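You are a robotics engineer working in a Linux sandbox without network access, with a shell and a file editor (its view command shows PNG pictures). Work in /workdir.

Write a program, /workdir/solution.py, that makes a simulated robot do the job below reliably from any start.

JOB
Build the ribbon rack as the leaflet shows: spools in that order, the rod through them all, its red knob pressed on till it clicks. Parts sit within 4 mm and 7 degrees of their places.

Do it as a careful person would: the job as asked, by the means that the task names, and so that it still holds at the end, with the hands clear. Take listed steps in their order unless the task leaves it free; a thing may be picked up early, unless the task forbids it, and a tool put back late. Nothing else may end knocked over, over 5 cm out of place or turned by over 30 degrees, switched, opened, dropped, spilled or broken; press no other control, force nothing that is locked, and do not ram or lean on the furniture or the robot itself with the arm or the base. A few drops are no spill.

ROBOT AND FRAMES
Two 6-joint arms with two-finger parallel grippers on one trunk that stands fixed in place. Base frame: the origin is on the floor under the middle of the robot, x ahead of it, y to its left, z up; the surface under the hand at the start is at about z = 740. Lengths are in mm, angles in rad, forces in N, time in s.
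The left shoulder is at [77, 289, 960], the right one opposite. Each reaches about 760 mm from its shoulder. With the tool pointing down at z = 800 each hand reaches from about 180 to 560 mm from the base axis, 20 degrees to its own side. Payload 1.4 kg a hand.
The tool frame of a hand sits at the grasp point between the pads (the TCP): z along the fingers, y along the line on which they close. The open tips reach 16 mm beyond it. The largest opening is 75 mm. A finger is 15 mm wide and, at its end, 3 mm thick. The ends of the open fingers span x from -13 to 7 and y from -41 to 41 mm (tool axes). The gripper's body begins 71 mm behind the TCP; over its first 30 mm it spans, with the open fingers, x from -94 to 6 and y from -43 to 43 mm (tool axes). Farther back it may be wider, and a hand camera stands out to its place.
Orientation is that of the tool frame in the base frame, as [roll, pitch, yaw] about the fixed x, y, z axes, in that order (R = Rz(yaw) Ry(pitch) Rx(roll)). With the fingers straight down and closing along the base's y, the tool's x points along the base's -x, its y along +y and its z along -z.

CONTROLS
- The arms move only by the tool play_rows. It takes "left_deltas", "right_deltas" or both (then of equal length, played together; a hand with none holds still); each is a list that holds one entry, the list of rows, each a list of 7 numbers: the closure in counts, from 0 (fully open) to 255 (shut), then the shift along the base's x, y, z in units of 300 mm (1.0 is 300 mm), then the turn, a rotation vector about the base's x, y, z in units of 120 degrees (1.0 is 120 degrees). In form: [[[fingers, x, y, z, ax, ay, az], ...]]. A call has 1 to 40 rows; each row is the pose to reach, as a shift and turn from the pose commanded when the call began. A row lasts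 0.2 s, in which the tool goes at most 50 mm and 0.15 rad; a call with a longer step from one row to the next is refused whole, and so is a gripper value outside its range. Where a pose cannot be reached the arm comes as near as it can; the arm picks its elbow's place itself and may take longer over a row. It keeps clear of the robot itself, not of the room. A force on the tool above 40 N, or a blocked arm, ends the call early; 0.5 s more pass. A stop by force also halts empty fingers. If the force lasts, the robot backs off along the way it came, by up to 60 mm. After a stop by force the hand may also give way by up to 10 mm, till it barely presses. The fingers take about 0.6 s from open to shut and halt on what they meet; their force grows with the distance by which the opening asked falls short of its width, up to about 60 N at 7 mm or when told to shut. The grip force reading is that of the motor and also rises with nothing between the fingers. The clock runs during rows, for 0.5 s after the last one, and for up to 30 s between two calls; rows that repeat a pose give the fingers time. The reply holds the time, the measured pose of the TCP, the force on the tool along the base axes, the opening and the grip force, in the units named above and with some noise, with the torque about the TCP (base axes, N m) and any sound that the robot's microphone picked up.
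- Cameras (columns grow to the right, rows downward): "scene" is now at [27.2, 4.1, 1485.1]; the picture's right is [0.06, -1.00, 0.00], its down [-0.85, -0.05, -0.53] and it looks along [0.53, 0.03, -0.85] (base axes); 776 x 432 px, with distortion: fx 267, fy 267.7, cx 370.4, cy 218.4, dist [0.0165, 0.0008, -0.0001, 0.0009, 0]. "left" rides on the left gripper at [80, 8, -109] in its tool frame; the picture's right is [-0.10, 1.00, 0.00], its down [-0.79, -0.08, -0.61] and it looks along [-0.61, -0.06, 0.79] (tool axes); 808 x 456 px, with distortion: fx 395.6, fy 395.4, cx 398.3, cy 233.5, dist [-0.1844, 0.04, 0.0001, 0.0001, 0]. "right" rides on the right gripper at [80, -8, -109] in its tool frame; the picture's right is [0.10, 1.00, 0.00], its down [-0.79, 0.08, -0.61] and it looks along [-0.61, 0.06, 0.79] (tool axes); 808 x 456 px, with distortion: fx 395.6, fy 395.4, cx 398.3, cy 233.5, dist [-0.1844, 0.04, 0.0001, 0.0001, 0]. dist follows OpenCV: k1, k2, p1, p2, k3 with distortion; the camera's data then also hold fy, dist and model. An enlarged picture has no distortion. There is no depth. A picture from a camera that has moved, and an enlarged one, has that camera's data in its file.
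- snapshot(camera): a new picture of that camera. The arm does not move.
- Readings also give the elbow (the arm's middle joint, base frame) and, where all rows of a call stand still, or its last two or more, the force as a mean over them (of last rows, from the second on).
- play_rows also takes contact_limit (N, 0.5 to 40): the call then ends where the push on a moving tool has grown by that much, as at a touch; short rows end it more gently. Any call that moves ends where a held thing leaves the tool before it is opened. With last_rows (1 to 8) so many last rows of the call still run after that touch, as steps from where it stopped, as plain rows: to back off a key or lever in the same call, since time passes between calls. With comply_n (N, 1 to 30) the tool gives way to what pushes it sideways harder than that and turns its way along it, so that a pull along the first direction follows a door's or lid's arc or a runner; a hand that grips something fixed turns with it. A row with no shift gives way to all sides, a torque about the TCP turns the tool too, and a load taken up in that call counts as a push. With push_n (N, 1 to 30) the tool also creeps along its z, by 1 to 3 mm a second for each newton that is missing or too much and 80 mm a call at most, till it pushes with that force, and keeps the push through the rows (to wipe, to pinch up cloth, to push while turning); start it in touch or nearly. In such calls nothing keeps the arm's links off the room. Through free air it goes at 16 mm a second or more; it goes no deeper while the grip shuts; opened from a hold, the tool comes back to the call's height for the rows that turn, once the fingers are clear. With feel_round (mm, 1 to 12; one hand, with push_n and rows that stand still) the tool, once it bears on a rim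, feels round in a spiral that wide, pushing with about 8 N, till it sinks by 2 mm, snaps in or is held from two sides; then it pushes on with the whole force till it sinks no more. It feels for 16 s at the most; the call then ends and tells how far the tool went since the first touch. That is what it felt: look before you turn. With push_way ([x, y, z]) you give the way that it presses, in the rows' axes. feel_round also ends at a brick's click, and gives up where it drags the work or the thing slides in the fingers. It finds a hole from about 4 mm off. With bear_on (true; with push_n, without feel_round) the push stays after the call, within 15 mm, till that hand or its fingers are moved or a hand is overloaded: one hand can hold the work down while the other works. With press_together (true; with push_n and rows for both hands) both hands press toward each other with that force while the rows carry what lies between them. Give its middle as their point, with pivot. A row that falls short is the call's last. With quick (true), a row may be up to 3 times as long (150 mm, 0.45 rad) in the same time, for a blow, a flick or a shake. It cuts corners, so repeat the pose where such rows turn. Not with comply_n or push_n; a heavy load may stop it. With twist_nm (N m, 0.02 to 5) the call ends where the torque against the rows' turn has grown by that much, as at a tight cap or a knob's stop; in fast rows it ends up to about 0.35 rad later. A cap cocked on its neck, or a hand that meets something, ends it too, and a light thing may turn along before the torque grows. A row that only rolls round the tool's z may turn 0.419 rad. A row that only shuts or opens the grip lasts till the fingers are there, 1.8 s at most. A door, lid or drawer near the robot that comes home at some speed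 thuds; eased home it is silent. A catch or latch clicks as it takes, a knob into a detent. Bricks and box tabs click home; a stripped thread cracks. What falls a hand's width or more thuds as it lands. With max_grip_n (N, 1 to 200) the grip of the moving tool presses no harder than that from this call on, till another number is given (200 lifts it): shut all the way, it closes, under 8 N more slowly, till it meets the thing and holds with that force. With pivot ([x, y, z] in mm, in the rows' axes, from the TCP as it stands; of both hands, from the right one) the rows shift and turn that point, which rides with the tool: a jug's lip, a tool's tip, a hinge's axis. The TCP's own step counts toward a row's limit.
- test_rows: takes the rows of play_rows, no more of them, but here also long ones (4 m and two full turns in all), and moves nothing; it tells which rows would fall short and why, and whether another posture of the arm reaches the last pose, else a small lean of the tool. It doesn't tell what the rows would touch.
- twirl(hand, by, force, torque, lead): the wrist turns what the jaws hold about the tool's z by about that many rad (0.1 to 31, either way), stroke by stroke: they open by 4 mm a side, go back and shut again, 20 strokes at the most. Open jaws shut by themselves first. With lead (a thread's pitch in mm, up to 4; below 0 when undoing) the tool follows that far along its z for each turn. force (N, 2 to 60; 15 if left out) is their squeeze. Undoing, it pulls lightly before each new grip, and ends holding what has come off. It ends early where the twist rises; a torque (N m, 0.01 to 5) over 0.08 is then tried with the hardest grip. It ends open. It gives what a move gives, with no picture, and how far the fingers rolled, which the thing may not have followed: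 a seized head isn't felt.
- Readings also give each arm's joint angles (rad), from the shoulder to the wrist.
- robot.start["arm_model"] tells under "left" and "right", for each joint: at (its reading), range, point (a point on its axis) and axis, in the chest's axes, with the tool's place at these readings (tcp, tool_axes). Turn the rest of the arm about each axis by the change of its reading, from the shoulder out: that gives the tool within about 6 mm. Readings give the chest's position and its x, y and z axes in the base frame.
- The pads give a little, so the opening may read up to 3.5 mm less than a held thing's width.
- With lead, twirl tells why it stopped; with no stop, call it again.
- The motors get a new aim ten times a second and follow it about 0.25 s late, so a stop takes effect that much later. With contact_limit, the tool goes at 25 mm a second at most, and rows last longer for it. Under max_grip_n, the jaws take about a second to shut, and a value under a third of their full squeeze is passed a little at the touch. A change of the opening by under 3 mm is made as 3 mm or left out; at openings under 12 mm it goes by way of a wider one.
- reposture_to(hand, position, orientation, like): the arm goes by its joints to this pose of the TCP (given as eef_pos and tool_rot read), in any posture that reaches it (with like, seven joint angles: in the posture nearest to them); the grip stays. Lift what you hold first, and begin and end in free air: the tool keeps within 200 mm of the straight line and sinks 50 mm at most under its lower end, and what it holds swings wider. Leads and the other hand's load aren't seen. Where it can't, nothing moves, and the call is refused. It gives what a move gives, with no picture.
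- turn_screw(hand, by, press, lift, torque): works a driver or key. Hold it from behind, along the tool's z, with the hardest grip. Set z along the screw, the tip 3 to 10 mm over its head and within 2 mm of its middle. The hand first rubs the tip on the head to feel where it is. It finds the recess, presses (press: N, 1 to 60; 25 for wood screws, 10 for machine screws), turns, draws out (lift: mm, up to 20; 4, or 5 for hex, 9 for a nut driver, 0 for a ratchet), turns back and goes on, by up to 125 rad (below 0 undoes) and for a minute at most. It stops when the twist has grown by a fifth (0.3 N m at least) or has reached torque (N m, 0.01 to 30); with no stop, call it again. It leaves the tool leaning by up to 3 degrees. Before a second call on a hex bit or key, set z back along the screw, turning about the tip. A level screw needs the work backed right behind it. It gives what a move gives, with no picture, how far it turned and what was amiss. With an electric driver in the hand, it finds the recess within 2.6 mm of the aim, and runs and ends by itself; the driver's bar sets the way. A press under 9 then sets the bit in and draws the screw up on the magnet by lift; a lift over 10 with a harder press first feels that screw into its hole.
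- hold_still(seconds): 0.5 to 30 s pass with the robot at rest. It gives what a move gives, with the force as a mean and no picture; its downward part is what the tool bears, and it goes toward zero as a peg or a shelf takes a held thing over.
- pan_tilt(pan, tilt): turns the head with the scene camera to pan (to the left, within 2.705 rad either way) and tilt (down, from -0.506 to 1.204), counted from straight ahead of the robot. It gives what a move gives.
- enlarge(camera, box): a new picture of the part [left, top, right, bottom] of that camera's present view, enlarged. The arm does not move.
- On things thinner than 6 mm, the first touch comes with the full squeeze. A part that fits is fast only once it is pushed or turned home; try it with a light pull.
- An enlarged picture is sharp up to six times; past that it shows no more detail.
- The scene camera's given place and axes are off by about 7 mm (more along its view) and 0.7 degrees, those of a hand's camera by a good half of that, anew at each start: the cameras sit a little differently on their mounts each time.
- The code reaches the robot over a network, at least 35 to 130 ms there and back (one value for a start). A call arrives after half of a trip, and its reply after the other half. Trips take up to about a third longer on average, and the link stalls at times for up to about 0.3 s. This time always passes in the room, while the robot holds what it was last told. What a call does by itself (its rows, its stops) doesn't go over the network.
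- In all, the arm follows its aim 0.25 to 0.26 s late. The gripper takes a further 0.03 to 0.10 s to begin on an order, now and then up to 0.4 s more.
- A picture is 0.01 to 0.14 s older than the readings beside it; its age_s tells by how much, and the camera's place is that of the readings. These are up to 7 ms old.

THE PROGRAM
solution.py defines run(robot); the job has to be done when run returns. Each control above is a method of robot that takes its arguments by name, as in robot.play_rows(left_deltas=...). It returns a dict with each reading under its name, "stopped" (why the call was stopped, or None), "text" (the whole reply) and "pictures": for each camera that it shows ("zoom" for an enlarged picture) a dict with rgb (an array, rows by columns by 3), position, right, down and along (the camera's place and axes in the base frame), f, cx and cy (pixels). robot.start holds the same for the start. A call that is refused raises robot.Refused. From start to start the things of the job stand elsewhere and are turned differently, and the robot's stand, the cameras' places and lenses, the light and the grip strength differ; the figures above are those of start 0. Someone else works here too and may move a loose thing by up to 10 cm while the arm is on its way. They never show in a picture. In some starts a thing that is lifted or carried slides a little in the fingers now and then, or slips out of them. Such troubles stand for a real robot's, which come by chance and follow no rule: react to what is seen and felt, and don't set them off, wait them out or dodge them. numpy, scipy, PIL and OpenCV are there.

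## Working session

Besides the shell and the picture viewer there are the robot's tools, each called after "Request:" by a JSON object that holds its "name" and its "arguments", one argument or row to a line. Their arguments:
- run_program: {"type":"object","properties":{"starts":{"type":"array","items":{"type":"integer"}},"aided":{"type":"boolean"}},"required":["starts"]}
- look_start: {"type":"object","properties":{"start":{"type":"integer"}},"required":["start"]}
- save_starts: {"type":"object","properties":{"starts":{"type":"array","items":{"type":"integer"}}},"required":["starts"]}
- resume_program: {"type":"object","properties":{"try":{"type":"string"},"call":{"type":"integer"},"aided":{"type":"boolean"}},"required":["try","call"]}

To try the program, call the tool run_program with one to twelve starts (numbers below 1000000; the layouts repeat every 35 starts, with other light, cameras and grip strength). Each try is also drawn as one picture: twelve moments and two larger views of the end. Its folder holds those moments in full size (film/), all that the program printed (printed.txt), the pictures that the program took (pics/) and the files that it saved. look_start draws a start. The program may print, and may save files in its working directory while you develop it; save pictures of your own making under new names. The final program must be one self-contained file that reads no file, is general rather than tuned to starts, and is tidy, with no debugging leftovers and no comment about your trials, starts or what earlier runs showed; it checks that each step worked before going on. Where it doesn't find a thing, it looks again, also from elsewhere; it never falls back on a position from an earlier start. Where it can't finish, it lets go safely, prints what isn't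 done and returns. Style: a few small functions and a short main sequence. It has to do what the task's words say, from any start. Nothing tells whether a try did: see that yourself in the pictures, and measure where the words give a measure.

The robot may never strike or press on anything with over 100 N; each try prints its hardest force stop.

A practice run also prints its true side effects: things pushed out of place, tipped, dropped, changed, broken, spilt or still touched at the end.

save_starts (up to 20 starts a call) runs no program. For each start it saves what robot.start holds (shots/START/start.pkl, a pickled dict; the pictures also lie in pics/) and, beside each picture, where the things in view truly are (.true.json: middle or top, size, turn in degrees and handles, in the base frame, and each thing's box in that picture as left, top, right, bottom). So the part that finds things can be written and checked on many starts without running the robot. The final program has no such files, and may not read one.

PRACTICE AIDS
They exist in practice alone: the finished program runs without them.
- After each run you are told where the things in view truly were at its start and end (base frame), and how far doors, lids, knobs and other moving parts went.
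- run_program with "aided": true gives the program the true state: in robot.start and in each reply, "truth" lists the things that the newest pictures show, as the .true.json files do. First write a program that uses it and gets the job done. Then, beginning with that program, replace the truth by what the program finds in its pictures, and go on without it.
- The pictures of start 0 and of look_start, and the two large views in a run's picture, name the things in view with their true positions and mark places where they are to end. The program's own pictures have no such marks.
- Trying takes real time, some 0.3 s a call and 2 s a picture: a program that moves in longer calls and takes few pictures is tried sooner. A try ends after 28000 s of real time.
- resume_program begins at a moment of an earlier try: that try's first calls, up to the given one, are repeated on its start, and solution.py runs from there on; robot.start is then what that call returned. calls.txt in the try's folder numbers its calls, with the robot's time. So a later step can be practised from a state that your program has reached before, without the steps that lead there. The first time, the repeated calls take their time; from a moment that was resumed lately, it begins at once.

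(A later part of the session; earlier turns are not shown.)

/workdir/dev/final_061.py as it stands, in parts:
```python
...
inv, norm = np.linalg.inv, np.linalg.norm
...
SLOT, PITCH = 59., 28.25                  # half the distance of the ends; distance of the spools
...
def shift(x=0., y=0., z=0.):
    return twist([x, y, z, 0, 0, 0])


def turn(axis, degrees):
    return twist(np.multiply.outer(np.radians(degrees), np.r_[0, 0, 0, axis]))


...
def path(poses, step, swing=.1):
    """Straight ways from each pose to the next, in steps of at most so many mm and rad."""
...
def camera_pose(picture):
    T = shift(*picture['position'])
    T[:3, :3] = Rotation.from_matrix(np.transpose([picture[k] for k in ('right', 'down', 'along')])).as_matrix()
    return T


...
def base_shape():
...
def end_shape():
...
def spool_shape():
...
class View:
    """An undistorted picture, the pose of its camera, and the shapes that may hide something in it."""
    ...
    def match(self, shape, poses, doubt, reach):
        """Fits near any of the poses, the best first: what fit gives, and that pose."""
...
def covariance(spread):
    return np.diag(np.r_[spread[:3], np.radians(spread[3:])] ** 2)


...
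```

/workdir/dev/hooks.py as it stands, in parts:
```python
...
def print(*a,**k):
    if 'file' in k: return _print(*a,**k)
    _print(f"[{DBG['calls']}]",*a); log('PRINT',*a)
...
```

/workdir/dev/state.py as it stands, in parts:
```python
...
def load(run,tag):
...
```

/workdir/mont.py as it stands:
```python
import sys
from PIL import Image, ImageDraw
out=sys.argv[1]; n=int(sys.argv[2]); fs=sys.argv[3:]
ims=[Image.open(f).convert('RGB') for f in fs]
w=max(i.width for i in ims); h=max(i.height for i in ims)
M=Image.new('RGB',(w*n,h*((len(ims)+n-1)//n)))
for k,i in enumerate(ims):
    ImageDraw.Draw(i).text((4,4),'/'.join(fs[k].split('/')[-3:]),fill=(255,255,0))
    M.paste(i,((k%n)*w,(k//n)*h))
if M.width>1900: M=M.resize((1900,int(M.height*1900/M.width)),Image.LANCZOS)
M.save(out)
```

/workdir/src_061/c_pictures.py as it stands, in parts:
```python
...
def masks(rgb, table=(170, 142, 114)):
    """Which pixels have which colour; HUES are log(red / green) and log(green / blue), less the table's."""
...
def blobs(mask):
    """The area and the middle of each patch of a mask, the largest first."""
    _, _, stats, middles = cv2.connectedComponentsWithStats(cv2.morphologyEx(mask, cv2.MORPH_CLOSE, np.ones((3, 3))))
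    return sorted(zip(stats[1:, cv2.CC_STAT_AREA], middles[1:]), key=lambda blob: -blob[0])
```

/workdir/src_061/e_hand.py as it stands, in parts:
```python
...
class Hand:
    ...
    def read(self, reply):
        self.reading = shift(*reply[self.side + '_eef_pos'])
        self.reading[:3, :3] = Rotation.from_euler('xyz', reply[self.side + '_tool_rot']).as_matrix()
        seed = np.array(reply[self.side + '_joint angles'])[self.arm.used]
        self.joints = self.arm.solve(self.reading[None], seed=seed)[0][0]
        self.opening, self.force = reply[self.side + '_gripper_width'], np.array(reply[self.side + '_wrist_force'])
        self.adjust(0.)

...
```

Request:
{"name": "run_program", "arguments": {
  "starts": [152,153,154,155,156,157,158,159,160,161,162,163]
}}

```text
start 152: the program ran to its end; ended at 599 s after 534 calls; force stops 0; side effects: none; picture: runs/062_start152/film.png
truly, at the start (base frame, mm): ribbon rack base middle [514.0, -51.0, 759.0], turned 52.0 degrees; red ribbon spool middle [572.0, 188.0, 773.0], turned 5.0 degrees; yellow ribbon spool middle [434.0, 276.0, 773.0], turned 5.0 degrees; teal ribbon spool middle [563.0, 287.0, 773.0], turned 5.0 degrees; purple ribbon spool middle [443.0, 176.0, 773.0], turned 5.0 degrees; white rack end middle [595.0, -287.0, 781.0], turned -104.0 degrees; white rack end middle [580.0, -346.0, 781.0], turned -104.0 degrees; wooden ribbon rod middle [445.0, -307.0, 760.0], turned -101.0 degrees; red end knob middle [517.0, -392.0, 754.0], turned -104.0 degrees; ribbon rod tray middle [513.0, -324.0, 748.0], turned -104.0 degrees; ribbon spool tray middle [503.0, 232.0, 749.0], turned -85.0 degrees
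truly, at the end (base frame, mm): ribbon rack base middle [438.0, -27.0, 759.0], turned -80.0 degrees; red ribbon spool middle [430.0, 14.0, 787.0], turned -170.0 degrees; yellow ribbon spool middle [435.0, -14.0, 787.0], turned -170.0 degrees; teal ribbon spool middle [440.0, -42.0, 787.0], turned -170.0 degrees; purple ribbon spool middle [446.0, -68.0, 787.0], turned 10.0 degrees; white rack end middle [448.0, -85.0, 781.0], turned -80.0 degrees; white rack end middle [427.0, 31.0, 781.0], turned -79.0 degrees; wooden ribbon rod middle [438.0, -26.0, 787.0], turned 11.0 degrees; red end knob middle [452.0, -101.0, 787.0], turned -169.0 degrees; ribbon rod tray middle [513.0, -324.0, 748.0], turned -104.0 degrees; ribbon spool tray middle [502.0, 232.0, 749.0], turned -85.0 degrees

start 153: the program ran to its end; ended at 588 s after 539 calls; force stops 0; side effects: none; picture: runs/062_start153/film.png
truly, at the start (base frame, mm): ribbon rack base middle [399.0, 5.0, 759.0], turned 35.0 degrees; red ribbon spool middle [434.0, 304.0, 773.0], turned 1.0 degrees; yellow ribbon spool middle [303.0, 403.0, 773.0], turned 1.0 degrees; teal ribbon spool middle [433.0, 404.0, 773.0], turned 1.0 degrees; purple ribbon spool middle [304.0, 303.0, 773.0], turned 1.0 degrees; white rack end middle [465.0, -186.0, 781.0], turned -93.0 degrees; white rack end middle [462.0, -246.0, 781.0], turned -93.0 degrees; wooden ribbon rod middle [323.0, -235.0, 760.0], turned -89.0 degrees; red end knob middle [409.0, -304.0, 754.0], turned -93.0 degrees; ribbon rod tray middle [392.0, -238.0, 748.0], turned -93.0 degrees; ribbon spool tray middle [369.0, 353.0, 749.0], turned -89.0 degrees; roller handle middle [590.0, -211.0, 765.0], turned -90.0 degrees; iron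 type holder middle [590.0, 290.0, 750.0], turned -90.0 degrees
truly, at the end (base frame, mm): ribbon rack base middle [424.0, 21.0, 759.0], turned -81.0 degrees; red ribbon spool middle [417.0, 63.0, 788.0], turned 17.0 degrees; yellow ribbon spool middle [422.0, 35.0, 787.0], turned 9.0 degrees; teal ribbon spool middle [426.0, 7.0, 788.0], turned 9.0 degrees; purple ribbon spool middle [431.0, -20.0, 787.0], turned 9.0 degrees; white rack end middle [433.0, -37.0, 781.0], turned -81.0 degrees; white rack end middle [415.0, 80.0, 781.0], turned -81.0 degrees; wooden ribbon rod middle [424.0, 23.0, 787.0], turned 9.0 degrees; red end knob middle [436.0, -52.0, 787.0], turned -171.0 degrees; ribbon spool tray middle [369.0, 353.0, 749.0], turned -89.0 degrees; ribbon rod tray middle [393.0, -238.0, 748.0], turned -93.0 degrees; iron type holder middle [590.0, 290.0, 750.0], turned -90.0 degrees

start 154: the program ran to its end; ended at 631 s after 537 calls; force stops 0; side effects: none; picture: runs/062_start154/film.png
truly, at the start (base frame, mm): ribbon rack base middle [423.0, 160.0, 759.0], turned 144.0 degrees; red ribbon spool middle [476.0, 350.0, 773.0], turned 4.0 degrees; yellow ribbon spool middle [340.0, 442.0, 773.0], turned 4.0 degrees; teal ribbon spool middle [469.0, 450.0, 773.0], turned 4.0 degrees; purple ribbon spool middle [346.0, 342.0, 773.0], turned 4.0 degrees; white rack end middle [516.0, -78.0, 781.0], turned -97.0 degrees; white rack end middle [508.0, -137.0, 781.0], turned -97.0 degrees; wooden ribbon rod middle [370.0, -115.0, 760.0], turned -94.0 degrees; red end knob middle [451.0, -191.0, 754.0], turned -97.0 degrees; ribbon spool tray middle [408.0, 396.0, 749.0], turned -86.0 degrees; ribbon rod tray middle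 [439.0, -124.0, 748.0], turned -97.0 degrees
truly, at the end (base frame, mm): ribbon rack base middle [430.0, 135.0, 759.0], turned -70.0 degrees; red ribbon spool middle [416.0, 175.0, 787.0], turned 20.0 degrees; yellow ribbon spool middle [425.0, 148.0, 788.0], turned 20.0 degrees; teal ribbon spool middle [435.0, 122.0, 788.0], turned 20.0 degrees; purple ribbon spool middle [444.0, 96.0, 787.0], turned 20.0 degrees; white rack end middle [450.0, 80.0, 781.0], turned -70.0 degrees; white rack end middle [410.0, 191.0, 781.0], turned -70.0 degrees; wooden ribbon rod middle [429.0, 137.0, 787.0], turned 20.0 degrees; red end knob middle [455.0, 65.0, 787.0], turned -160.0 degrees; ribbon spool tray middle [408.0, 396.0, 749.0], turned -86.0 degrees

start 155: the program ran to its end; ended at 642 s after 587 calls; force stops 0; side effects: none; picture: runs/062_start155/film.png
truly, at the start (base frame, mm): ribbon rack base middle [572.0, 16.0, 759.0], turned 26.0 degrees; red ribbon spool middle [573.0, 221.0, 773.0], turned -8.0 degrees; yellow ribbon spool middle [458.0, 339.0, 773.0], turned -8.0 degrees; teal ribbon spool middle [587.0, 320.0, 773.0], turned -8.0 degrees; purple ribbon spool middle [444.0, 240.0, 773.0], turned -8.0 degrees; white rack end middle [596.0, -260.0, 781.0], turned -99.0 degrees; white rack end middle [586.0, -319.0, 781.0], turned -99.0 degrees; wooden ribbon rod middle [448.0, -291.0, 760.0], turned -96.0 degrees; red end knob middle [527.0, -370.0, 754.0], turned -99.0 degrees; ribbon spool tray middle [515.0, 280.0, 749.0], turned -98.0 degrees; ribbon rod tray middle [518.0, -303.0, 748.0], turned -99.0 degrees
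truly, at the end (base frame, mm): ribbon rack base middle [446.0, 15.0, 759.0], turned -80.0 degrees; red ribbon spool middle [438.0, 56.0, 788.0], turned 10.0 degrees; yellow ribbon spool middle [443.0, 29.0, 788.0], turned 10.0 degrees; teal ribbon spool middle [449.0, 0.0, 788.0], turned 10.0 degrees; purple ribbon spool middle [453.0, -27.0, 788.0], turned -170.0 degrees; white rack end middle [457.0, -44.0, 781.0], turned -79.0 degrees; white rack end middle [435.0, 72.0, 781.0], turned -79.0 degrees; wooden ribbon rod middle [446.0, 16.0, 787.0], turned -169.0 degrees; red end knob middle [460.0, -59.0, 787.0], turned -169.0 degrees; ribbon rod tray middle [518.0, -303.0, 748.0], turned -99.0 degrees; ribbon spool tray middle [515.0, 280.0, 749.0], turned -98.0 degrees
Trouble: the knob is not where it was expected.

start 156: the program ran to its end; ended at 712 s after 583 calls; force stops 0; side effects: none; picture: runs/062_start156/film.png
truly, at the start (base frame, mm): ribbon rack base middle [536.0, 19.0, 759.0], turned 149.0 degrees; red ribbon spool middle [513.0, 244.0, 773.0], turned -8.0 degrees; yellow ribbon spool middle [398.0, 362.0, 773.0], turned -8.0 degrees; teal ribbon spool middle [527.0, 343.0, 773.0], turned -8.0 degrees; purple ribbon spool middle [384.0, 263.0, 773.0], turned -8.0 degrees; white rack end middle [569.0, -197.0, 781.0], turned -92.0 degrees; white rack end middle [566.0, -257.0, 781.0], turned -92.0 degrees; wooden ribbon rod middle [427.0, -246.0, 760.0], turned -89.0 degrees; red end knob middle [514.0, -315.0, 754.0], turned -92.0 degrees; ribbon spool tray middle [456.0, 303.0, 749.0], turned -98.0 degrees; ribbon rod tray middle [496.0, -249.0, 748.0], turned -92.0 degrees
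truly, at the end (base frame, mm): ribbon rack base middle [405.0, 11.0, 759.0], turned -80.0 degrees; red ribbon spool middle [398.0, 53.0, 787.0], turned 10.0 degrees; yellow ribbon spool middle [403.0, 26.0, 787.0], turned 10.0 degrees; teal ribbon spool middle [408.0, -2.0, 787.0], turned -170.0 degrees; purple ribbon spool middle [413.0, -30.0, 787.0], turned 10.0 degrees; white rack end middle [416.0, -47.0, 781.0], turned -79.0 degrees; white rack end middle [394.0, 69.0, 781.0], turned -79.0 degrees; wooden ribbon rod middle [405.0, 13.0, 787.0], turned -169.0 degrees; red end knob middle [419.0, -62.0, 787.0], turned -169.0 degrees; ribbon spool tray middle [455.0, 303.0, 749.0], turned -98.0 degrees; ribbon rod tray middle [496.0, -249.0, 748.0], turned -92.0 degrees
Trouble: the knob is not where it was expected.

start 157: the program ran to its end; ended at 582 s after 503 calls; force stops 0; side effects: none; picture: runs/062_start157/film.png
truly, at the start (base frame, mm): ribbon rack base middle [488.0, 47.0, 759.0], turned -97.0 degrees; red ribbon spool middle [471.0, 277.0, 773.0], turned 5.0 degrees; yellow ribbon spool middle [333.0, 366.0, 773.0], turned 5.0 degrees; teal ribbon spool middle [462.0, 377.0, 773.0], turned 5.0 degrees; purple ribbon spool middle [342.0, 266.0, 773.0], turned 5.0 degrees; white rack end middle [493.0, -149.0, 781.0], turned -87.0 degrees; white rack end middle [495.0, -209.0, 781.0], turned -87.0 degrees; wooden ribbon rod middle [355.0, -210.0, 760.0], turned -84.0 degrees; red end knob middle [448.0, -271.0, 754.0], turned -87.0 degrees; ribbon rod tray middle [425.0, -207.0, 748.0], turned -87.0 degrees; ribbon spool tray middle [402.0, 322.0, 749.0], turned -85.0 degrees; iron type holder middle [640.0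, 290.0, 750.0], turned -90.0 degrees
truly, at the end (base frame, mm): ribbon rack base middle [414.0, 58.0, 759.0], turned -71.0 degrees; red ribbon spool middle [400.0, 98.0, 787.0], turned 20.0 degrees; yellow ribbon spool middle [409.0, 71.0, 788.0], turned 19.0 degrees; teal ribbon spool middle [419.0, 45.0, 787.0], turned 19.0 degrees; purple ribbon spool middle [427.0, 19.0, 787.0], turned -161.0 degrees; white rack end middle [433.0, 3.0, 781.0], turned -71.0 degrees; white rack end middle [394.0, 114.0, 781.0], turned -70.0 degrees; wooden ribbon rod middle [413.0, 59.0, 787.0], turned -161.0 degrees; red end knob middle [439.0, -12.0, 787.0], turned -161.0 degrees; ribbon spool tray middle [401.0, 322.0, 749.0], turned -85.0 degrees; ribbon rod tray middle [425.0, -207.0, 748.0], turned -87.0 degrees

start 158: the program ran to its end; ended at 594 s after 530 calls; force stops 0; side effects: none; picture: runs/062_start158/film.png
truly, at the start (base frame, mm): ribbon rack base middle [434.0, 88.0, 759.0], turned -76.0 degrees; red ribbon spool middle [437.0, 321.0, 773.0], turned -1.0 degrees; yellow ribbon spool middle [308.0, 423.0, 773.0], turned -1.0 degrees; teal ribbon spool middle [438.0, 421.0, 773.0], turned -1.0 degrees; purple ribbon spool middle [307.0, 323.0, 773.0], turned -1.0 degrees; white rack end middle [461.0, -155.0, 781.0], turned -85.0 degrees; white rack end middle [467.0, -215.0, 781.0], turned -85.0 degrees; wooden ribbon rod middle [327.0, -223.0, 760.0], turned -81.0 degrees; red end knob middle [423.0, -279.0, 754.0], turned -85.0 degrees; ribbon spool tray middle [373.0, 372.0, 749.0], turned -91.0 degrees; ribbon rod tray middle [397.0, -216.0, 748.0], turned -85.0 degrees; roller handle middle [590.0, -161.0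, 765.0], turned -90.0 degrees
truly, at the end (base frame, mm): ribbon rack base middle [392.0, 48.0, 759.0], turned -70.0 degrees; red ribbon spool middle [377.0, 87.0, 788.0], turned -175.0 degrees; yellow ribbon spool middle [387.0, 61.0, 788.0], turned -160.0 degrees; teal ribbon spool middle [397.0, 35.0, 787.0], turned 20.0 degrees; purple ribbon spool middle [407.0, 8.0, 788.0], turned 20.0 degrees; white rack end middle [413.0, -8.0, 781.0], turned -70.0 degrees; white rack end middle [371.0, 103.0, 781.0], turned -70.0 degrees; wooden ribbon rod middle [392.0, 49.0, 787.0], turned -159.0 degrees; red end knob middle [418.0, -22.0, 787.0], turned -159.0 degrees; ribbon spool tray middle [372.0, 372.0, 749.0], turned -91.0 degrees; ribbon rod tray middle [397.0, -216.0, 748.0], turned -85.0 degrees; iron type holder middle [590.0, 340.0, 750.0], turned -90.0 degrees

start 159: the program ran to its end; ended at 532 s after 504 calls; force stops 0; side effects: none; picture: runs/062_start159/film.png
truly, at the start (base frame, mm): ribbon rack base middle [450.0, -70.0, 759.0], turned -147.0 degrees; red ribbon spool middle [436.0, 147.0, 773.0], turned -4.0 degrees; yellow ribbon spool middle [313.0, 256.0, 773.0], turned -4.0 degrees; teal ribbon spool middle [443.0, 247.0, 773.0], turned -4.0 degrees; purple ribbon spool middle [307.0, 156.0, 773.0], turned -4.0 degrees; white rack end middle [416.0, -243.0, 781.0], turned -92.0 degrees; white rack end middle [414.0, -303.0, 781.0], turned -92.0 degrees; wooden ribbon rod middle [274.0, -293.0, 760.0], turned -89.0 degrees; red end knob middle [361.0, -361.0, 754.0], turned -92.0 degrees; ribbon rod tray middle [344.0, -296.0, 748.0], turned -92.0 degrees; ribbon spool tray middle [375.0, 202.0,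 749.0], turned -94.0 degrees; roller handle middle [590.0, -311.0, 765.0], turned -90.0 degrees; iron type holder middle [590.0, 190.0, 750.0], turned -90.0 degrees
truly, at the end (base frame, mm): ribbon rack base middle [387.0, -47.0, 759.0], turned -90.0 degrees; red ribbon spool middle [387.0, -5.0, 788.0], turned 180.0 degrees; yellow ribbon spool middle [387.0, -33.0, 788.0], turned 0.0 degrees; teal ribbon spool middle [387.0, -61.0, 788.0], turned 180.0 degrees; purple ribbon spool middle [387.0, -88.0, 787.0], turned 0.0 degrees; white rack end middle [387.0, -106.0, 781.0], turned -90.0 degrees; white rack end middle [387.0, 12.0, 781.0], turned -90.0 degrees; wooden ribbon rod middle [387.0, -45.0, 787.0], turned 0.0 degrees; red end knob middle [387.0, -121.0, 787.0], turned -180.0 degrees; ribbon rod tray middle [344.0, -296.0, 748.0], turned -92.0 degrees; ribbon spool tray middle [375.0, 202.0, 749.0], turned -94.0 degrees; roller handle middle [590.0, -311.0, 765.0], turned -90.0 degrees
Trouble: the knob is not where it was expected.

start 160: the program ran to its end; ended at 676 s after 615 calls; force stops 0; side effects: none; picture: runs/062_start160/film.png
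truly, at the start (base frame, mm): ribbon rack base middle [464.0, 132.0, 759.0], turned -37.0 degrees; yellow ribbon spool middle [404.0, 483.0, 773.0], turned -3.0 degrees; teal ribbon spool middle [533.0, 476.0, 773.0], turned -3.0 degrees; purple ribbon spool middle [399.0, 383.0, 773.0], turned -3.0 degrees; white rack end middle [523.0, -111.0, 781.0], turned -85.0 degrees; white rack end middle [529.0, -171.0, 781.0], turned -85.0 degrees; wooden ribbon rod middle [389.0, -179.0, 760.0], turned -82.0 degrees; red end knob middle [484.0, -235.0, 754.0], turned -85.0 degrees; ribbon spool tray middle [466.0, 429.0, 749.0], turned -93.0 degrees; ribbon rod tray middle [458.0, -173.0, 748.0], turned -85.0 degrees
truly, at the end (base frame, mm): ribbon rack base middle [418.0, 87.0, 759.0], turned -69.0 degrees; red ribbon spool middle [403.0, 125.0, 788.0], turned 26.0 degrees; yellow ribbon spool middle [413.0, 99.0, 788.0], turned 21.0 degrees; teal ribbon spool middle [423.0, 73.0, 788.0], turned 21.0 degrees; purple ribbon spool middle [434.0, 47.0, 788.0], turned -159.0 degrees; white rack end middle [440.0, 32.0, 781.0], turned -69.0 degrees; white rack end middle [397.0, 141.0, 781.0], turned -68.0 degrees; wooden ribbon rod middle [418.0, 87.0, 787.0], turned -159.0 degrees; red end knob middle [446.0, 17.0, 787.0], turned -158.0 degrees; ribbon spool tray middle [466.0, 429.0, 749.0], turned -93.0 degrees; ribbon rod tray middle [458.0, -173.0, 748.0], turned -85.0 degrees
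Trouble: the end and the base are not both to be seen.

start 161: the program ran to its end; ended at 598 s after 543 calls; force stops 0; side effects: none; picture: runs/062_start161/film.png
truly, at the start (base frame, mm): ribbon rack base middle [533.0, 27.0, 759.0], turned 33.0 degrees; red ribbon spool middle [511.0, 207.0, 773.0], turned -6.0 degrees; yellow ribbon spool middle [392.0, 320.0, 773.0], turned -6.0 degrees; teal ribbon spool middle [521.0, 307.0, 773.0], turned -6.0 degrees; purple ribbon spool middle [381.0, 220.0, 773.0], turned -6.0 degrees; white rack end middle [546.0, -146.0, 781.0], turned -91.0 degrees; white rack end middle [545.0, -206.0, 781.0], turned -91.0 degrees; wooden ribbon rod middle [405.0, -197.0, 760.0], turned -88.0 degrees; red end knob middle [493.0, -265.0, 754.0], turned -91.0 degrees; ribbon spool tray middle [451.0, 263.0, 749.0], turned -96.0 degrees; ribbon rod tray middle [475.0, -199.0, 748.0], turned -91.0 degrees
truly, at the end (base frame, mm): ribbon rack base middle [422.0, 35.0, 759.0], turned -80.0 degrees; red ribbon spool middle [415.0, 76.0, 788.0], turned 10.0 degrees; yellow ribbon spool middle [420.0, 49.0, 788.0], turned 10.0 degrees; teal ribbon spool middle [424.0, 21.0, 788.0], turned 10.0 degrees; purple ribbon spool middle [429.0, -6.0, 788.0], turned 11.0 degrees; white rack end middle [432.0, -23.0, 781.0], turned -80.0 degrees; white rack end middle [412.0, 93.0, 781.0], turned -80.0 degrees; wooden ribbon rod middle [421.0, 36.0, 787.0], turned 10.0 degrees; red end knob middle [434.0, -39.0, 787.0], turned -170.0 degrees; ribbon spool tray middle [451.0, 263.0, 749.0], turned -96.0 degrees

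start 162: the program ran to its end; ended at 534 s after 491 calls; force stops 0; side effects: none; picture: runs/062_start162/film.png
truly, at the start (base frame, mm): ribbon rack base middle [451.0, -74.0, 759.0], turned -164.0 degrees; red ribbon spool middle [490.0, 235.0, 773.0], turned 1.0 degrees; yellow ribbon spool middle [358.0, 333.0, 773.0], turned 1.0 degrees; teal ribbon spool middle [488.0, 335.0, 773.0], turned 1.0 degrees; purple ribbon spool middle [360.0, 233.0, 773.0], turned 1.0 degrees; white rack end middle [495.0, -234.0, 781.0], turned -93.0 degrees; white rack end middle [491.0, -294.0, 781.0], turned -93.0 degrees; wooden ribbon rod middle [352.0, -281.0, 760.0], turned -90.0 degrees; red end knob middle [438.0, -351.0, 754.0], turned -93.0 degrees; ribbon rod tray middle [422.0, -285.0, 748.0], turned -93.0 degrees; ribbon spool tray middle [424.0, 284.0, 749.0], turned -89.0 degrees; iron type holder middle [640.0, 240.0, 750.0], turned -90.0 degrees; roller handle middle [640.0, -261.0, 765.0], turned -90.0 degrees
truly, at the end (base frame, mm): ribbon rack base middle [387.0, -29.0, 759.0], turned -89.0 degrees; red ribbon spool middle [387.0, 13.0, 787.0], turned 2.0 degrees; yellow ribbon spool middle [387.0, -15.0, 788.0], turned 1.0 degrees; teal ribbon spool middle [387.0, -43.0, 787.0], turned -179.0 degrees; purple ribbon spool middle [388.0, -71.0, 788.0], turned 1.0 degrees; white rack end middle [388.0, -88.0, 781.0], turned -89.0 degrees; white rack end middle [386.0, 30.0, 781.0], turned -89.0 degrees; wooden ribbon rod middle [387.0, -27.0, 787.0], turned 1.0 degrees; red end knob middle [389.0, -103.0, 787.0], turned -179.0 degrees; ribbon rod tray middle [422.0, -285.0, 748.0], turned -93.0 degrees; ribbon spool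 tray middle [425.0, 284.0, 749.0], turned -89.0 degrees

start 163: the program ran to its end; ended at 601 s after 526 calls; force stops 0; side effects: none; picture: runs/062_start163/film.png
truly, at the start (base frame, mm): ribbon rack base middle [406.0, 63.0, 759.0], turned 134.0 degrees; red ribbon spool middle [463.0, 282.0, 773.0], turned 2.0 degrees; yellow ribbon spool middle [329.0, 376.0, 773.0], turned 2.0 degrees; teal ribbon spool middle [459.0, 381.0, 773.0], turned 2.0 degrees; purple ribbon spool middle [333.0, 276.0, 773.0], turned 2.0 degrees; white rack end middle [515.0, -119.0, 781.0], turned -86.0 degrees; white rack end middle [519.0, -179.0, 781.0], turned -86.0 degrees; wooden ribbon rod middle [379.0, -183.0, 760.0], turned -83.0 degrees; red end knob middle [473.0, -242.0, 754.0], turned -86.0 degrees; ribbon spool tray middle [396.0, 329.0, 749.0], turned -88.0 degrees; ribbon rod tray middle [449.0, -179.0, 748.0], turned -86.0 degrees; iron type holder middle [640.0, 290.0, 750.0], turned -90.0 degrees
truly, at the end (base frame, mm): ribbon rack base middle [396.0, 74.0, 759.0], turned -69.0 degrees; red ribbon spool middle [382.0, 113.0, 788.0], turned 21.0 degrees; yellow ribbon spool middle [391.0, 88.0, 787.0], turned 21.0 degrees; teal ribbon spool middle [401.0, 60.0, 787.0], turned -159.0 degrees; purple ribbon spool middle [411.0, 35.0, 788.0], turned -159.0 degrees; white rack end middle [417.0, 19.0, 781.0], turned -69.0 degrees; white rack end middle [375.0, 129.0, 781.0], turned -69.0 degrees; wooden ribbon rod middle [396.0, 76.0, 787.0], turned -159.0 degrees; red end knob middle [423.0, 5.0, 787.0], turned -159.0 degrees; ribbon spool tray middle [395.0, 329.0, 749.0], turned -88.0 degrees
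```

```bash
cd /workdir && ls runs/062_start158/pics | tail -30; ls runs/062_start158/pics | wc -l; ls runs/062_start158/film
```

```text
542_zoom.json
542_zoom.png
563_zoom.json
563_zoom.png
564_zoom.json
564_zoom.png
565_zoom.json
565_zoom.png
566_zoom.json
566_zoom.png
567_zoom.json
567_zoom.png
568_zoom.json
568_zoom.png
569_zoom.json
569_zoom.png
570_zoom.json
570_zoom.png
571_zoom.json
571_zoom.png
572_zoom.json
572_zoom.png
573_zoom.json
573_zoom.png
574_zoom.json
574_zoom.png
575_zoom.json
575_zoom.png
576_zoom.json
576_zoom.png
554
00_0s.png
01_18s.png
02_57s.png
03_84s.png
04_109s.png
05_140s.png
06_196s.png
07_248s.png
08_309s.png
09_382s.png
10_535s.png
11_594s.png
```

```bash
cd /workdir && ls runs/062_start158/pics/*.png | sed 's/.*\///' | tr '\n' ' ' | cut -c1800-; python3 mont.py /tmp/m.png 2 runs/062_start158/pics/{563,564,567,568}_zoom.png
```

```text
4_zoom.png 306_zoom.png 307_zoom.png 308_zoom.png 309_zoom.png 312_zoom.png 313_zoom.png 314_zoom.png 315_zoom.png 317_zoom.png 318_zoom.png 319_zoom.png 321_zoom.png 326_zoom.png 327_zoom.png 328_zoom.png 329_zoom.png 336_zoom.png 338_zoom.png 340_zoom.png 342_zoom.png 348_zoom.png 349_zoom.png 350_zoom.png 351_zoom.png 353_zoom.png 354_zoom.png 356_zoom.png 357_zoom.png 358_zoom.png 359_zoom.png 361_zoom.png 362_zoom.png 363_zoom.png 364_zoom.png 371_zoom.png 372_zoom.png 373_zoom.png 375_zoom.png 377_zoom.png 378_zoom.png 379_zoom.png 380_zoom.png 382_zoom.png 383_zoom.png 384_zoom.png 385_zoom.png 390_zoom.png 391_zoom.png 392_zoom.png 393_zoom.png 399_zoom.png 401_zoom.png 403_zoom.png 405_zoom.png 407_zoom.png 412_zoom.png 413_zoom.png 418_zoom.png 420_zoom.png 422_zoom.png 424_zoom.png 426_zoom.png 436_zoom.png 437_zoom.png 438_zoom.png 439_zoom.png 440_zoom.png 441_zoom.png 447_zoom.png 448_zoom.png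 449_zoom.png 450_zoom.png 454_zoom.png 455_zoom.png 456_zoom.png 457_zoom.png 460_zoom.png 461_zoom.png 462_zoom.png 463_zoom.png 465_zoom.png 466_zoom.png 467_zoom.png 468_zoom.png 470_zoom.png 471_zoom.png 472_zoom.png 473_zoom.png 475_zoom.png 476_zoom.png 477_zoom.png 478_zoom.png 480_zoom.png 481_zoom.png 482_zoom.png 483_zoom.png 491_zoom.png 493_zoom.png 495_zoom.png 497_zoom.png 499_zoom.png 505_zoom.png 506_zoom.png 507_zoom.png 508_zoom.png 509_zoom.png 510_zoom.png 515_zoom.png 516_zoom.png 517_zoom.png 518_zoom.png 522_zoom.png 523_zoom.png 525_zoom.png 526_zoom.png 528_zoom.png 529_zoom.png 533_zoom.png 534_zoom.png 536_zoom.png 537_zoom.png 540_zoom.png 541_zoom.png 542_zoom.png 563_zoom.png 564_zoom.png 565_zoom.png 566_zoom.png 567_zoom.png 568_zoom.png 569_zoom.png 570_zoom.png 571_zoom.png 572_zoom.png 573_zoom.png 574_zoom.png 575_zoom.png 576_zoom.png 
```

View /tmp/m.png

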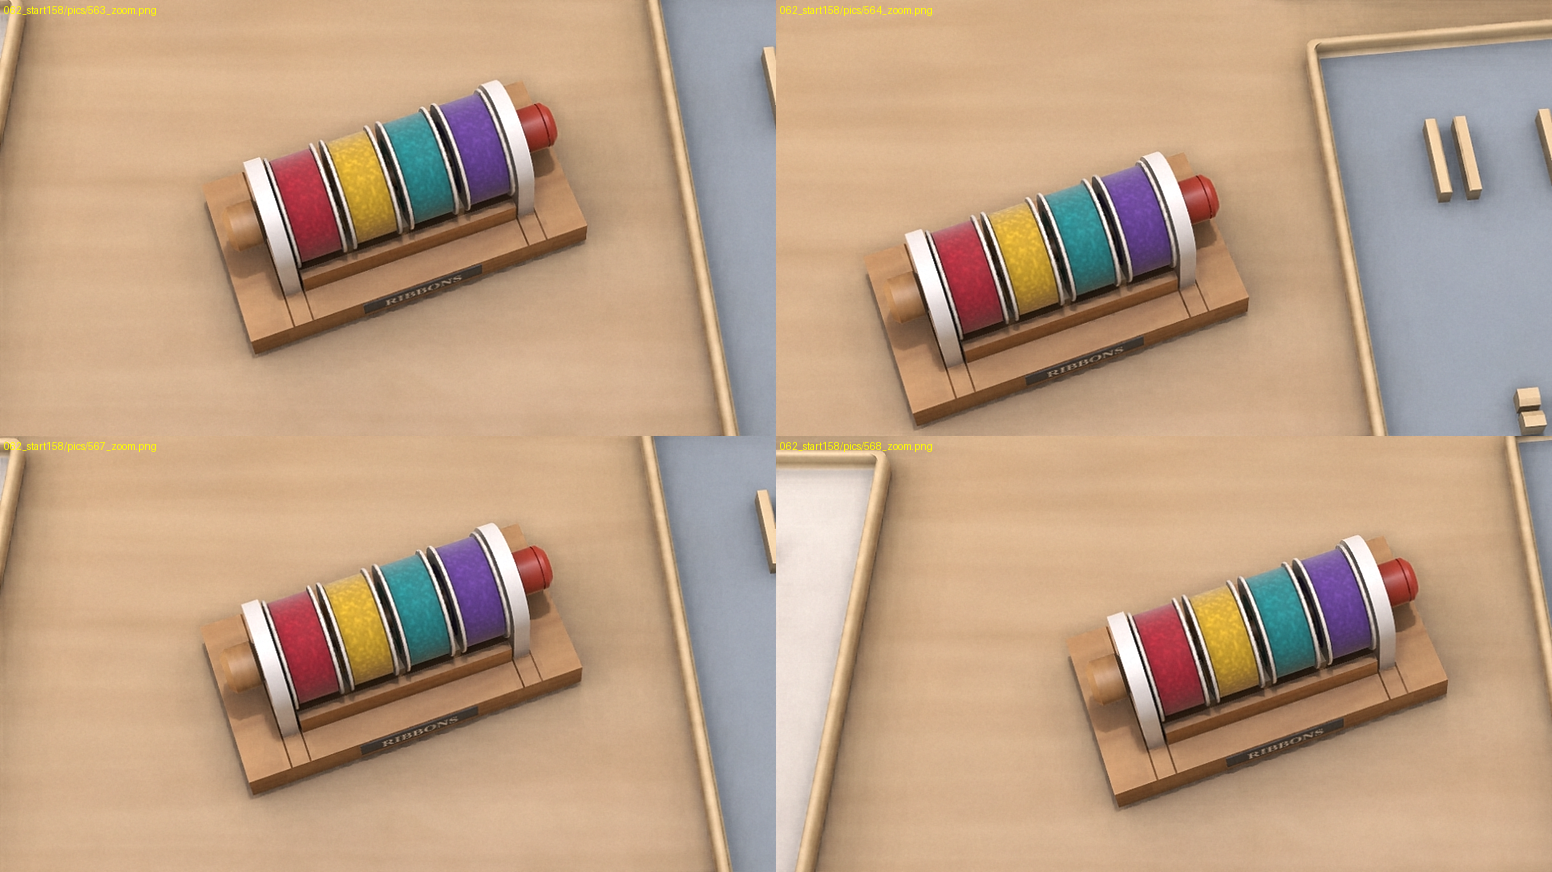

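```bash
cd /workdir && cat > /tmp/ax.py <<'E'
import sys,json,glob,numpy as np,cv2
sys.path.insert(0,'/workdir/dev'); 
from final_061 import *
def pic(p):
    d=json.load(open(p[:-4]+'.json')); d['rgb']=cv2.imread(p)[...,::-1].copy(); return d
def measure(run,bx,by,yaw):
    p=sorted(glob.glob(f'/workdir/runs/{run}/pics/*_zoom.png'))[-9]; d=pic(p)
    v=View(d,camera_pose(d)); B=shift(bx,by,742)@turn(Z,yaw)
    parts=[(spool_shape(),shift((k-1.5)*PITCH,0,46)) for k in range(4)]+[(end_shape(),shift(s*59,0,46)) for s in(1,-1)]
    b=base_shape(); b.solids=b.solids+[pl@inv(T) for s,T in parts for pl in s.solids]
    sc,B=v.match(b,[B],covariance((12,12,8,1,1,1.5)),25)[0][:2]
    out=[]
    for k,(s,T) in enumerate(parts[:4]):
        v.blockers=[(base_shape(),B,-.1)]+[(o,B@U,-.1) for j,(o,U) in enumerate(parts) if j!=k]
        f=v.match(s,[B@T],covariance((2,2,2,8,8,8)),5)[0]
        a=(inv(B)@f[1])[:3,0]; out.append('%.1f deg (fit %.2f)'%(np.degrees(np.arccos(abs(a[0]))),f[0]))
    print(run,'base fit %.2f'%sc,out)
if __name__=='__main__':
    measure('062_start158',392,48,-70); measure('062_start153',424,21,-81); measure('062_start160',418,87,-69); measure('061_start148',408,9,-79)
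E
python3 /tmp/ax.py; python3 - <<'E'
import json,glob
for p in sorted(glob.glob('/workdir/runs/062_start158/pics/*.json')):
    d=json.load(open(p)); n=int(p.split('/')[-1][:3])
    if 185<n<440: print(n,[round(x) for x in d['position']],end='; ')
E
```

```text
062_start158 base fit 0.81 ['0.3 deg (fit 0.93)', '0.8 deg (fit 0.83)', '1.1 deg (fit 0.73)', '0.2 deg (fit 0.78)']
062_start153 base fit 0.79 ['0.1 deg (fit 0.91)', '0.5 deg (fit 0.84)', '0.2 deg (fit 0.89)', '0.1 deg (fit 0.86)']
062_start160 base fit 0.84 ['0.4 deg (fit 0.88)', '0.4 deg (fit 0.89)', '0.0 deg (fit 0.88)', '0.1 deg (fit 0.80)']
061_start148 base fit 0.82 ['0.7 deg (fit 0.89)', '0.9 deg (fit 0.82)', '0.3 deg (fit 0.90)', '0.3 deg (fit 0.76)']
187 [405, 203, 951]; 190 [437, 213, 899]; 192 [437, 214, 862]; 194 [437, 213, 862]; 196 [436, 212, 862]; 203 [163, -193, 1034]; 204 [347, 196, 961]; 205 [163, -193, 1034]; 206 [163, -193, 1034]; 207 [347, 196, 961]; 208 [347, 196, 961]; 211 [163, -194, 1034]; 212 [163, -194, 1034]; 213 [349, 192, 940]; 214 [349, 192, 940]; 220 [163, -194, 1034]; 221 [163, -194, 1034]; 222 [348, 195, 901]; 223 [348, 195, 901]; 229 [163, -194, 1034]; 230 [163, -194, 1034]; 231 [348, 194, 946]; 232 [348, 194, 946]; 239 [278, 330, 971]; 241 [307, 333, 918]; 243 [308, 330, 884]; 250 [165, -196, 1036]; 251 [361, 151, 980]; 252 [165, -196, 1036]; 253 [165, -196, 1036]; 254 [361, 151, 980]; 255 [361, 151, 980]; 257 [165, -196, 1036]; 258 [165, -196, 1036]; 259 [363, 150, 963]; 260 [363, 150, 963]; 263 [165, -196, 1036]; 264 [165, -196, 1036]; 265 [362, 152, 922]; 266 [362, 152, 922]; 272 [165, -196, 1036]; 273 [165, -196, 1036]; 274 [364, 153, 969]; 275 [364, 153, 969]; 282 [407, 326, 969]; 284 [438, 329, 917]; 286 [440, 329, 884]; 288 [438, 328, 881]; 290 [438, 329, 881]; 292 [437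, 328, 882]; 299 [166, -195, 1037]; 300 [372, 126, 982]; 301 [166, -195, 1037]; 302 [166, -195, 1037]; 303 [372, 126, 982]; 304 [372, 126, 982]; 306 [166, -195, 1037]; 307 [166, -195, 1037]; 308 [373, 125, 963]; 309 [373, 125, 963]; 312 [166, -195, 1037]; 313 [166, -195, 1037]; 314 [373, 126, 923]; 315 [373, 126, 923]; 317 [166, -195, 1037]; 318 [166, -195, 1037]; 319 [374, 125, 924]; 321 [374, 125, 924]; 326 [166, -195, 1037]; 327 [166, -195, 1037]; 328 [372, 127, 967]; 329 [372, 127, 967]; 336 [274, 227, 971]; 338 [309, 233, 915]; 340 [304, 232, 882]; 342 [305, 231, 882]; 348 [164, -195, 1038]; 349 [382, 99, 978]; 350 [164, -195, 1038]; 351 [164, -195, 1038]; 353 [382, 99, 978]; 354 [382, 99, 978]; 356 [164, -195, 1038]; 357 [164, -195, 1038]; 358 [383, 99, 963]; 359 [383, 100, 963]; 361 [164, -195, 1038]; 362 [164, -195, 1038]; 363 [382, 101, 963]; 364 [382, 101, 963]; 371 [164, -195, 1038]; 372 [164, -195, 1038]; 373 [384, 100, 923]; 375 [384, 100, 923]; 377 [164, -195, 1038]; 378 [164, -195, 1038]; 379 [382, 99, 924]; 380 [382, 99, 924]; 382 [164, -195, 1038]; 383 [164, -195, 1038]; 384 [383, 98, 923]; 385 [383, 98, 923]; 390 [164, -195, 1038]; 391 [164, -195, 1038]; 392 [384, 97, 972]; 393 [384, 97, 972]; 399 [387, -398, 893]; 401 [350, -377, 842]; 403 [351, -377, 808]; 405 [347, -376, 807]; 407 [348, -376, 807]; 412 [344, -127, 951]; 413 [28, 0, 1486]; 418 [302, 275, 1017]; 420 [336, 245, 968]; 422 [339, 244, 932]; 424 [340, 244, 932]; 426 [338, 246, 931]; 436 [68, 25, 1018]; 437 [264, 405, 850]; 438 [68, 25, 1018]; 439 [68, 25, 1018]; 
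```

```bash
cd /workdir && python3 mont.py /tmp/m.png 3 runs/062_start158/pics/{223,232,260,275,309,329,364,393,564}_zoom.png; python3 -c "
from PIL import Image; print(Image.open('/tmp/m.png').size)"
```

```text
(1900, 1069)
```

View /tmp/m.png

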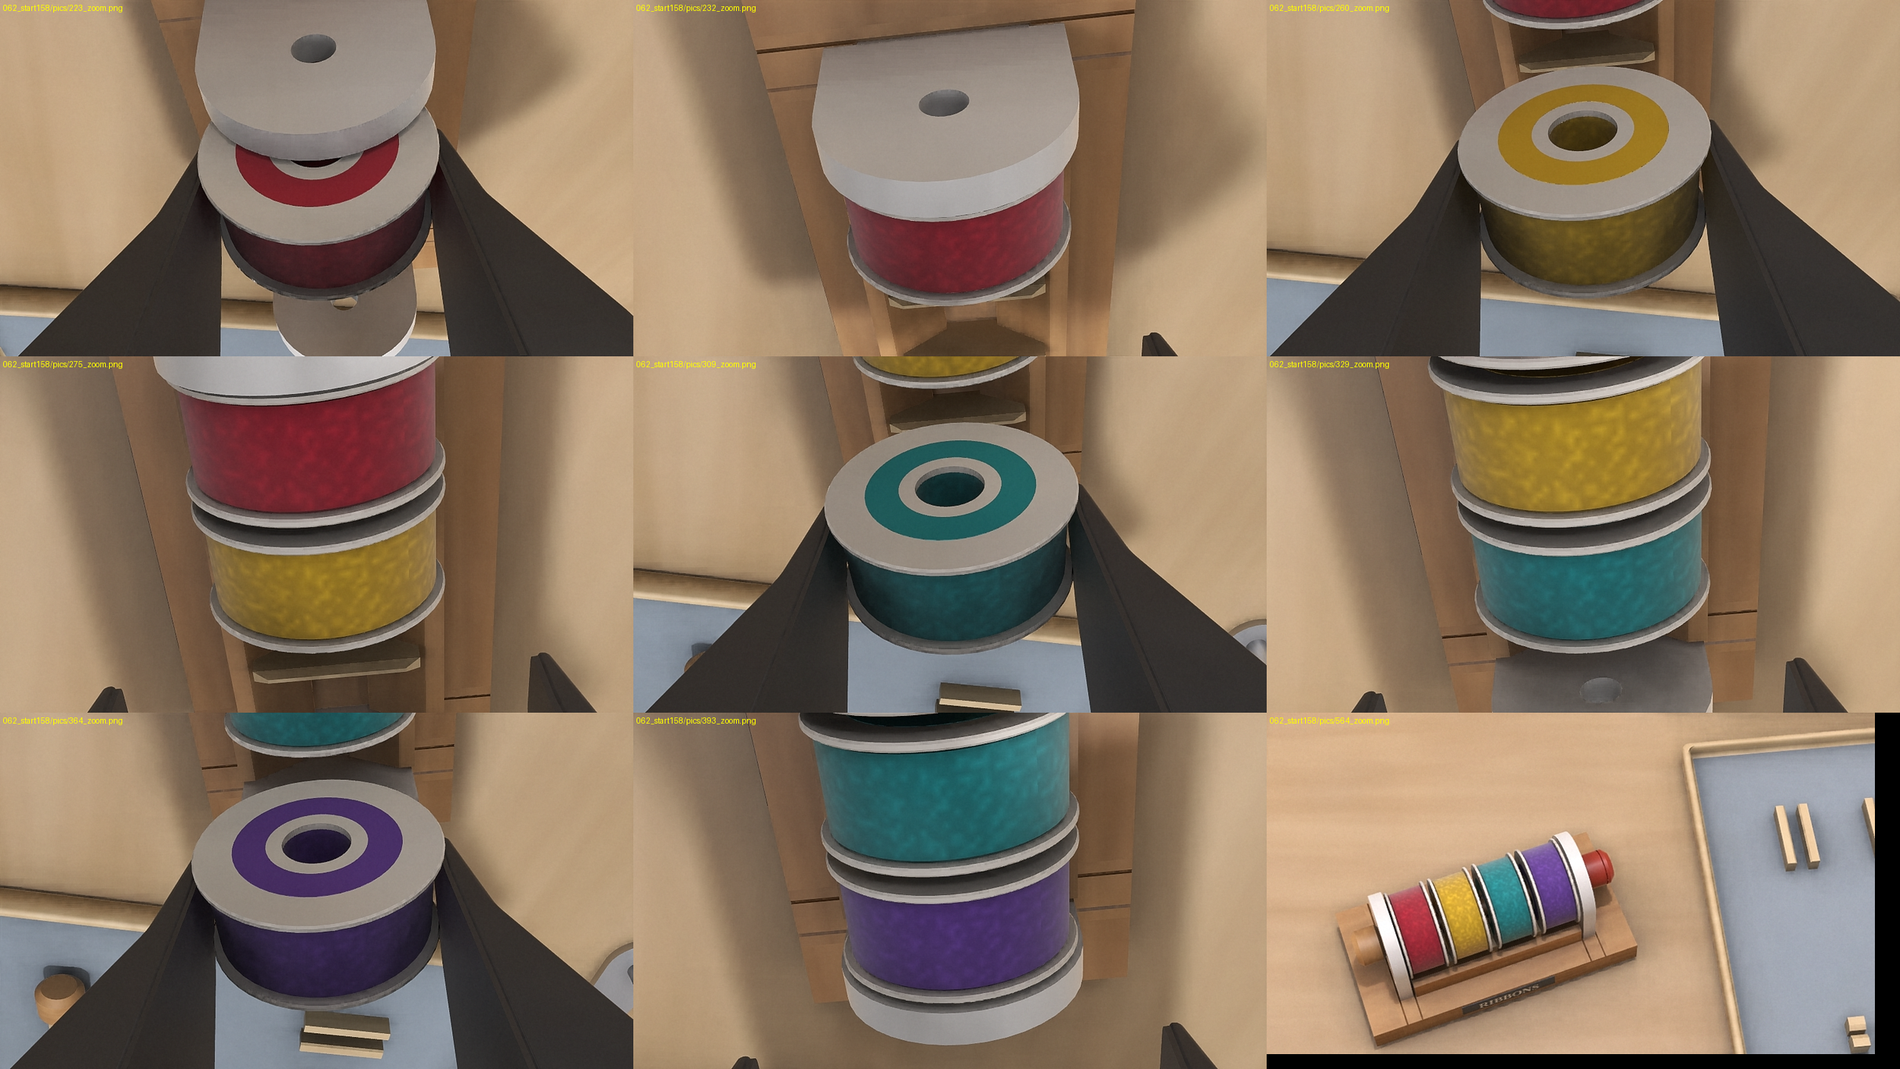

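```bash
cd /workdir && cat > /tmp/roll.py <<'E'
exec(open('/tmp/ax.py').read().split("if __name__")[0])
run,B=('062_start158',shift(392,48,742)@turn(Z,-70))
rows=[]
for n in (230,253,273,302,327,351,391,438,463,481,564):
    d=pic(f'/workdir/runs/{run}/pics/{n}_zoom.png'); v=View(d,camera_pose(d))
    m=masks(d['rgb'])['red']; b=blobs(m)
    if not b: continue
    u,w=b[0][1].astype(int); r=int(b[0][0]**.5*.9)
    c=np.pad(d['rgb'],((r,r),(r,r),(0,0)))[w:w+2*r,u:u+2*r,0].astype(np.float32)
    c=cv2.resize(c,(300,300),interpolation=cv2.INTER_CUBIC); g=cv2.GaussianBlur(c,(0,0),2)-cv2.GaussianBlur(c,(0,0),9)
    g=np.clip(128+14*g,0,255).astype(np.uint8); cv2.putText(g,str(n),(5,25),0,.8,255,2); rows.append(g)
rows+= [rows[0]*0]*(12-len(rows))
cv2.imwrite('/tmp/m.png',np.vstack([np.hstack(rows[i:i+4]) for i in (0,4,8)]))
E
python3 /tmp/roll.py
```

```text
(no output)
```

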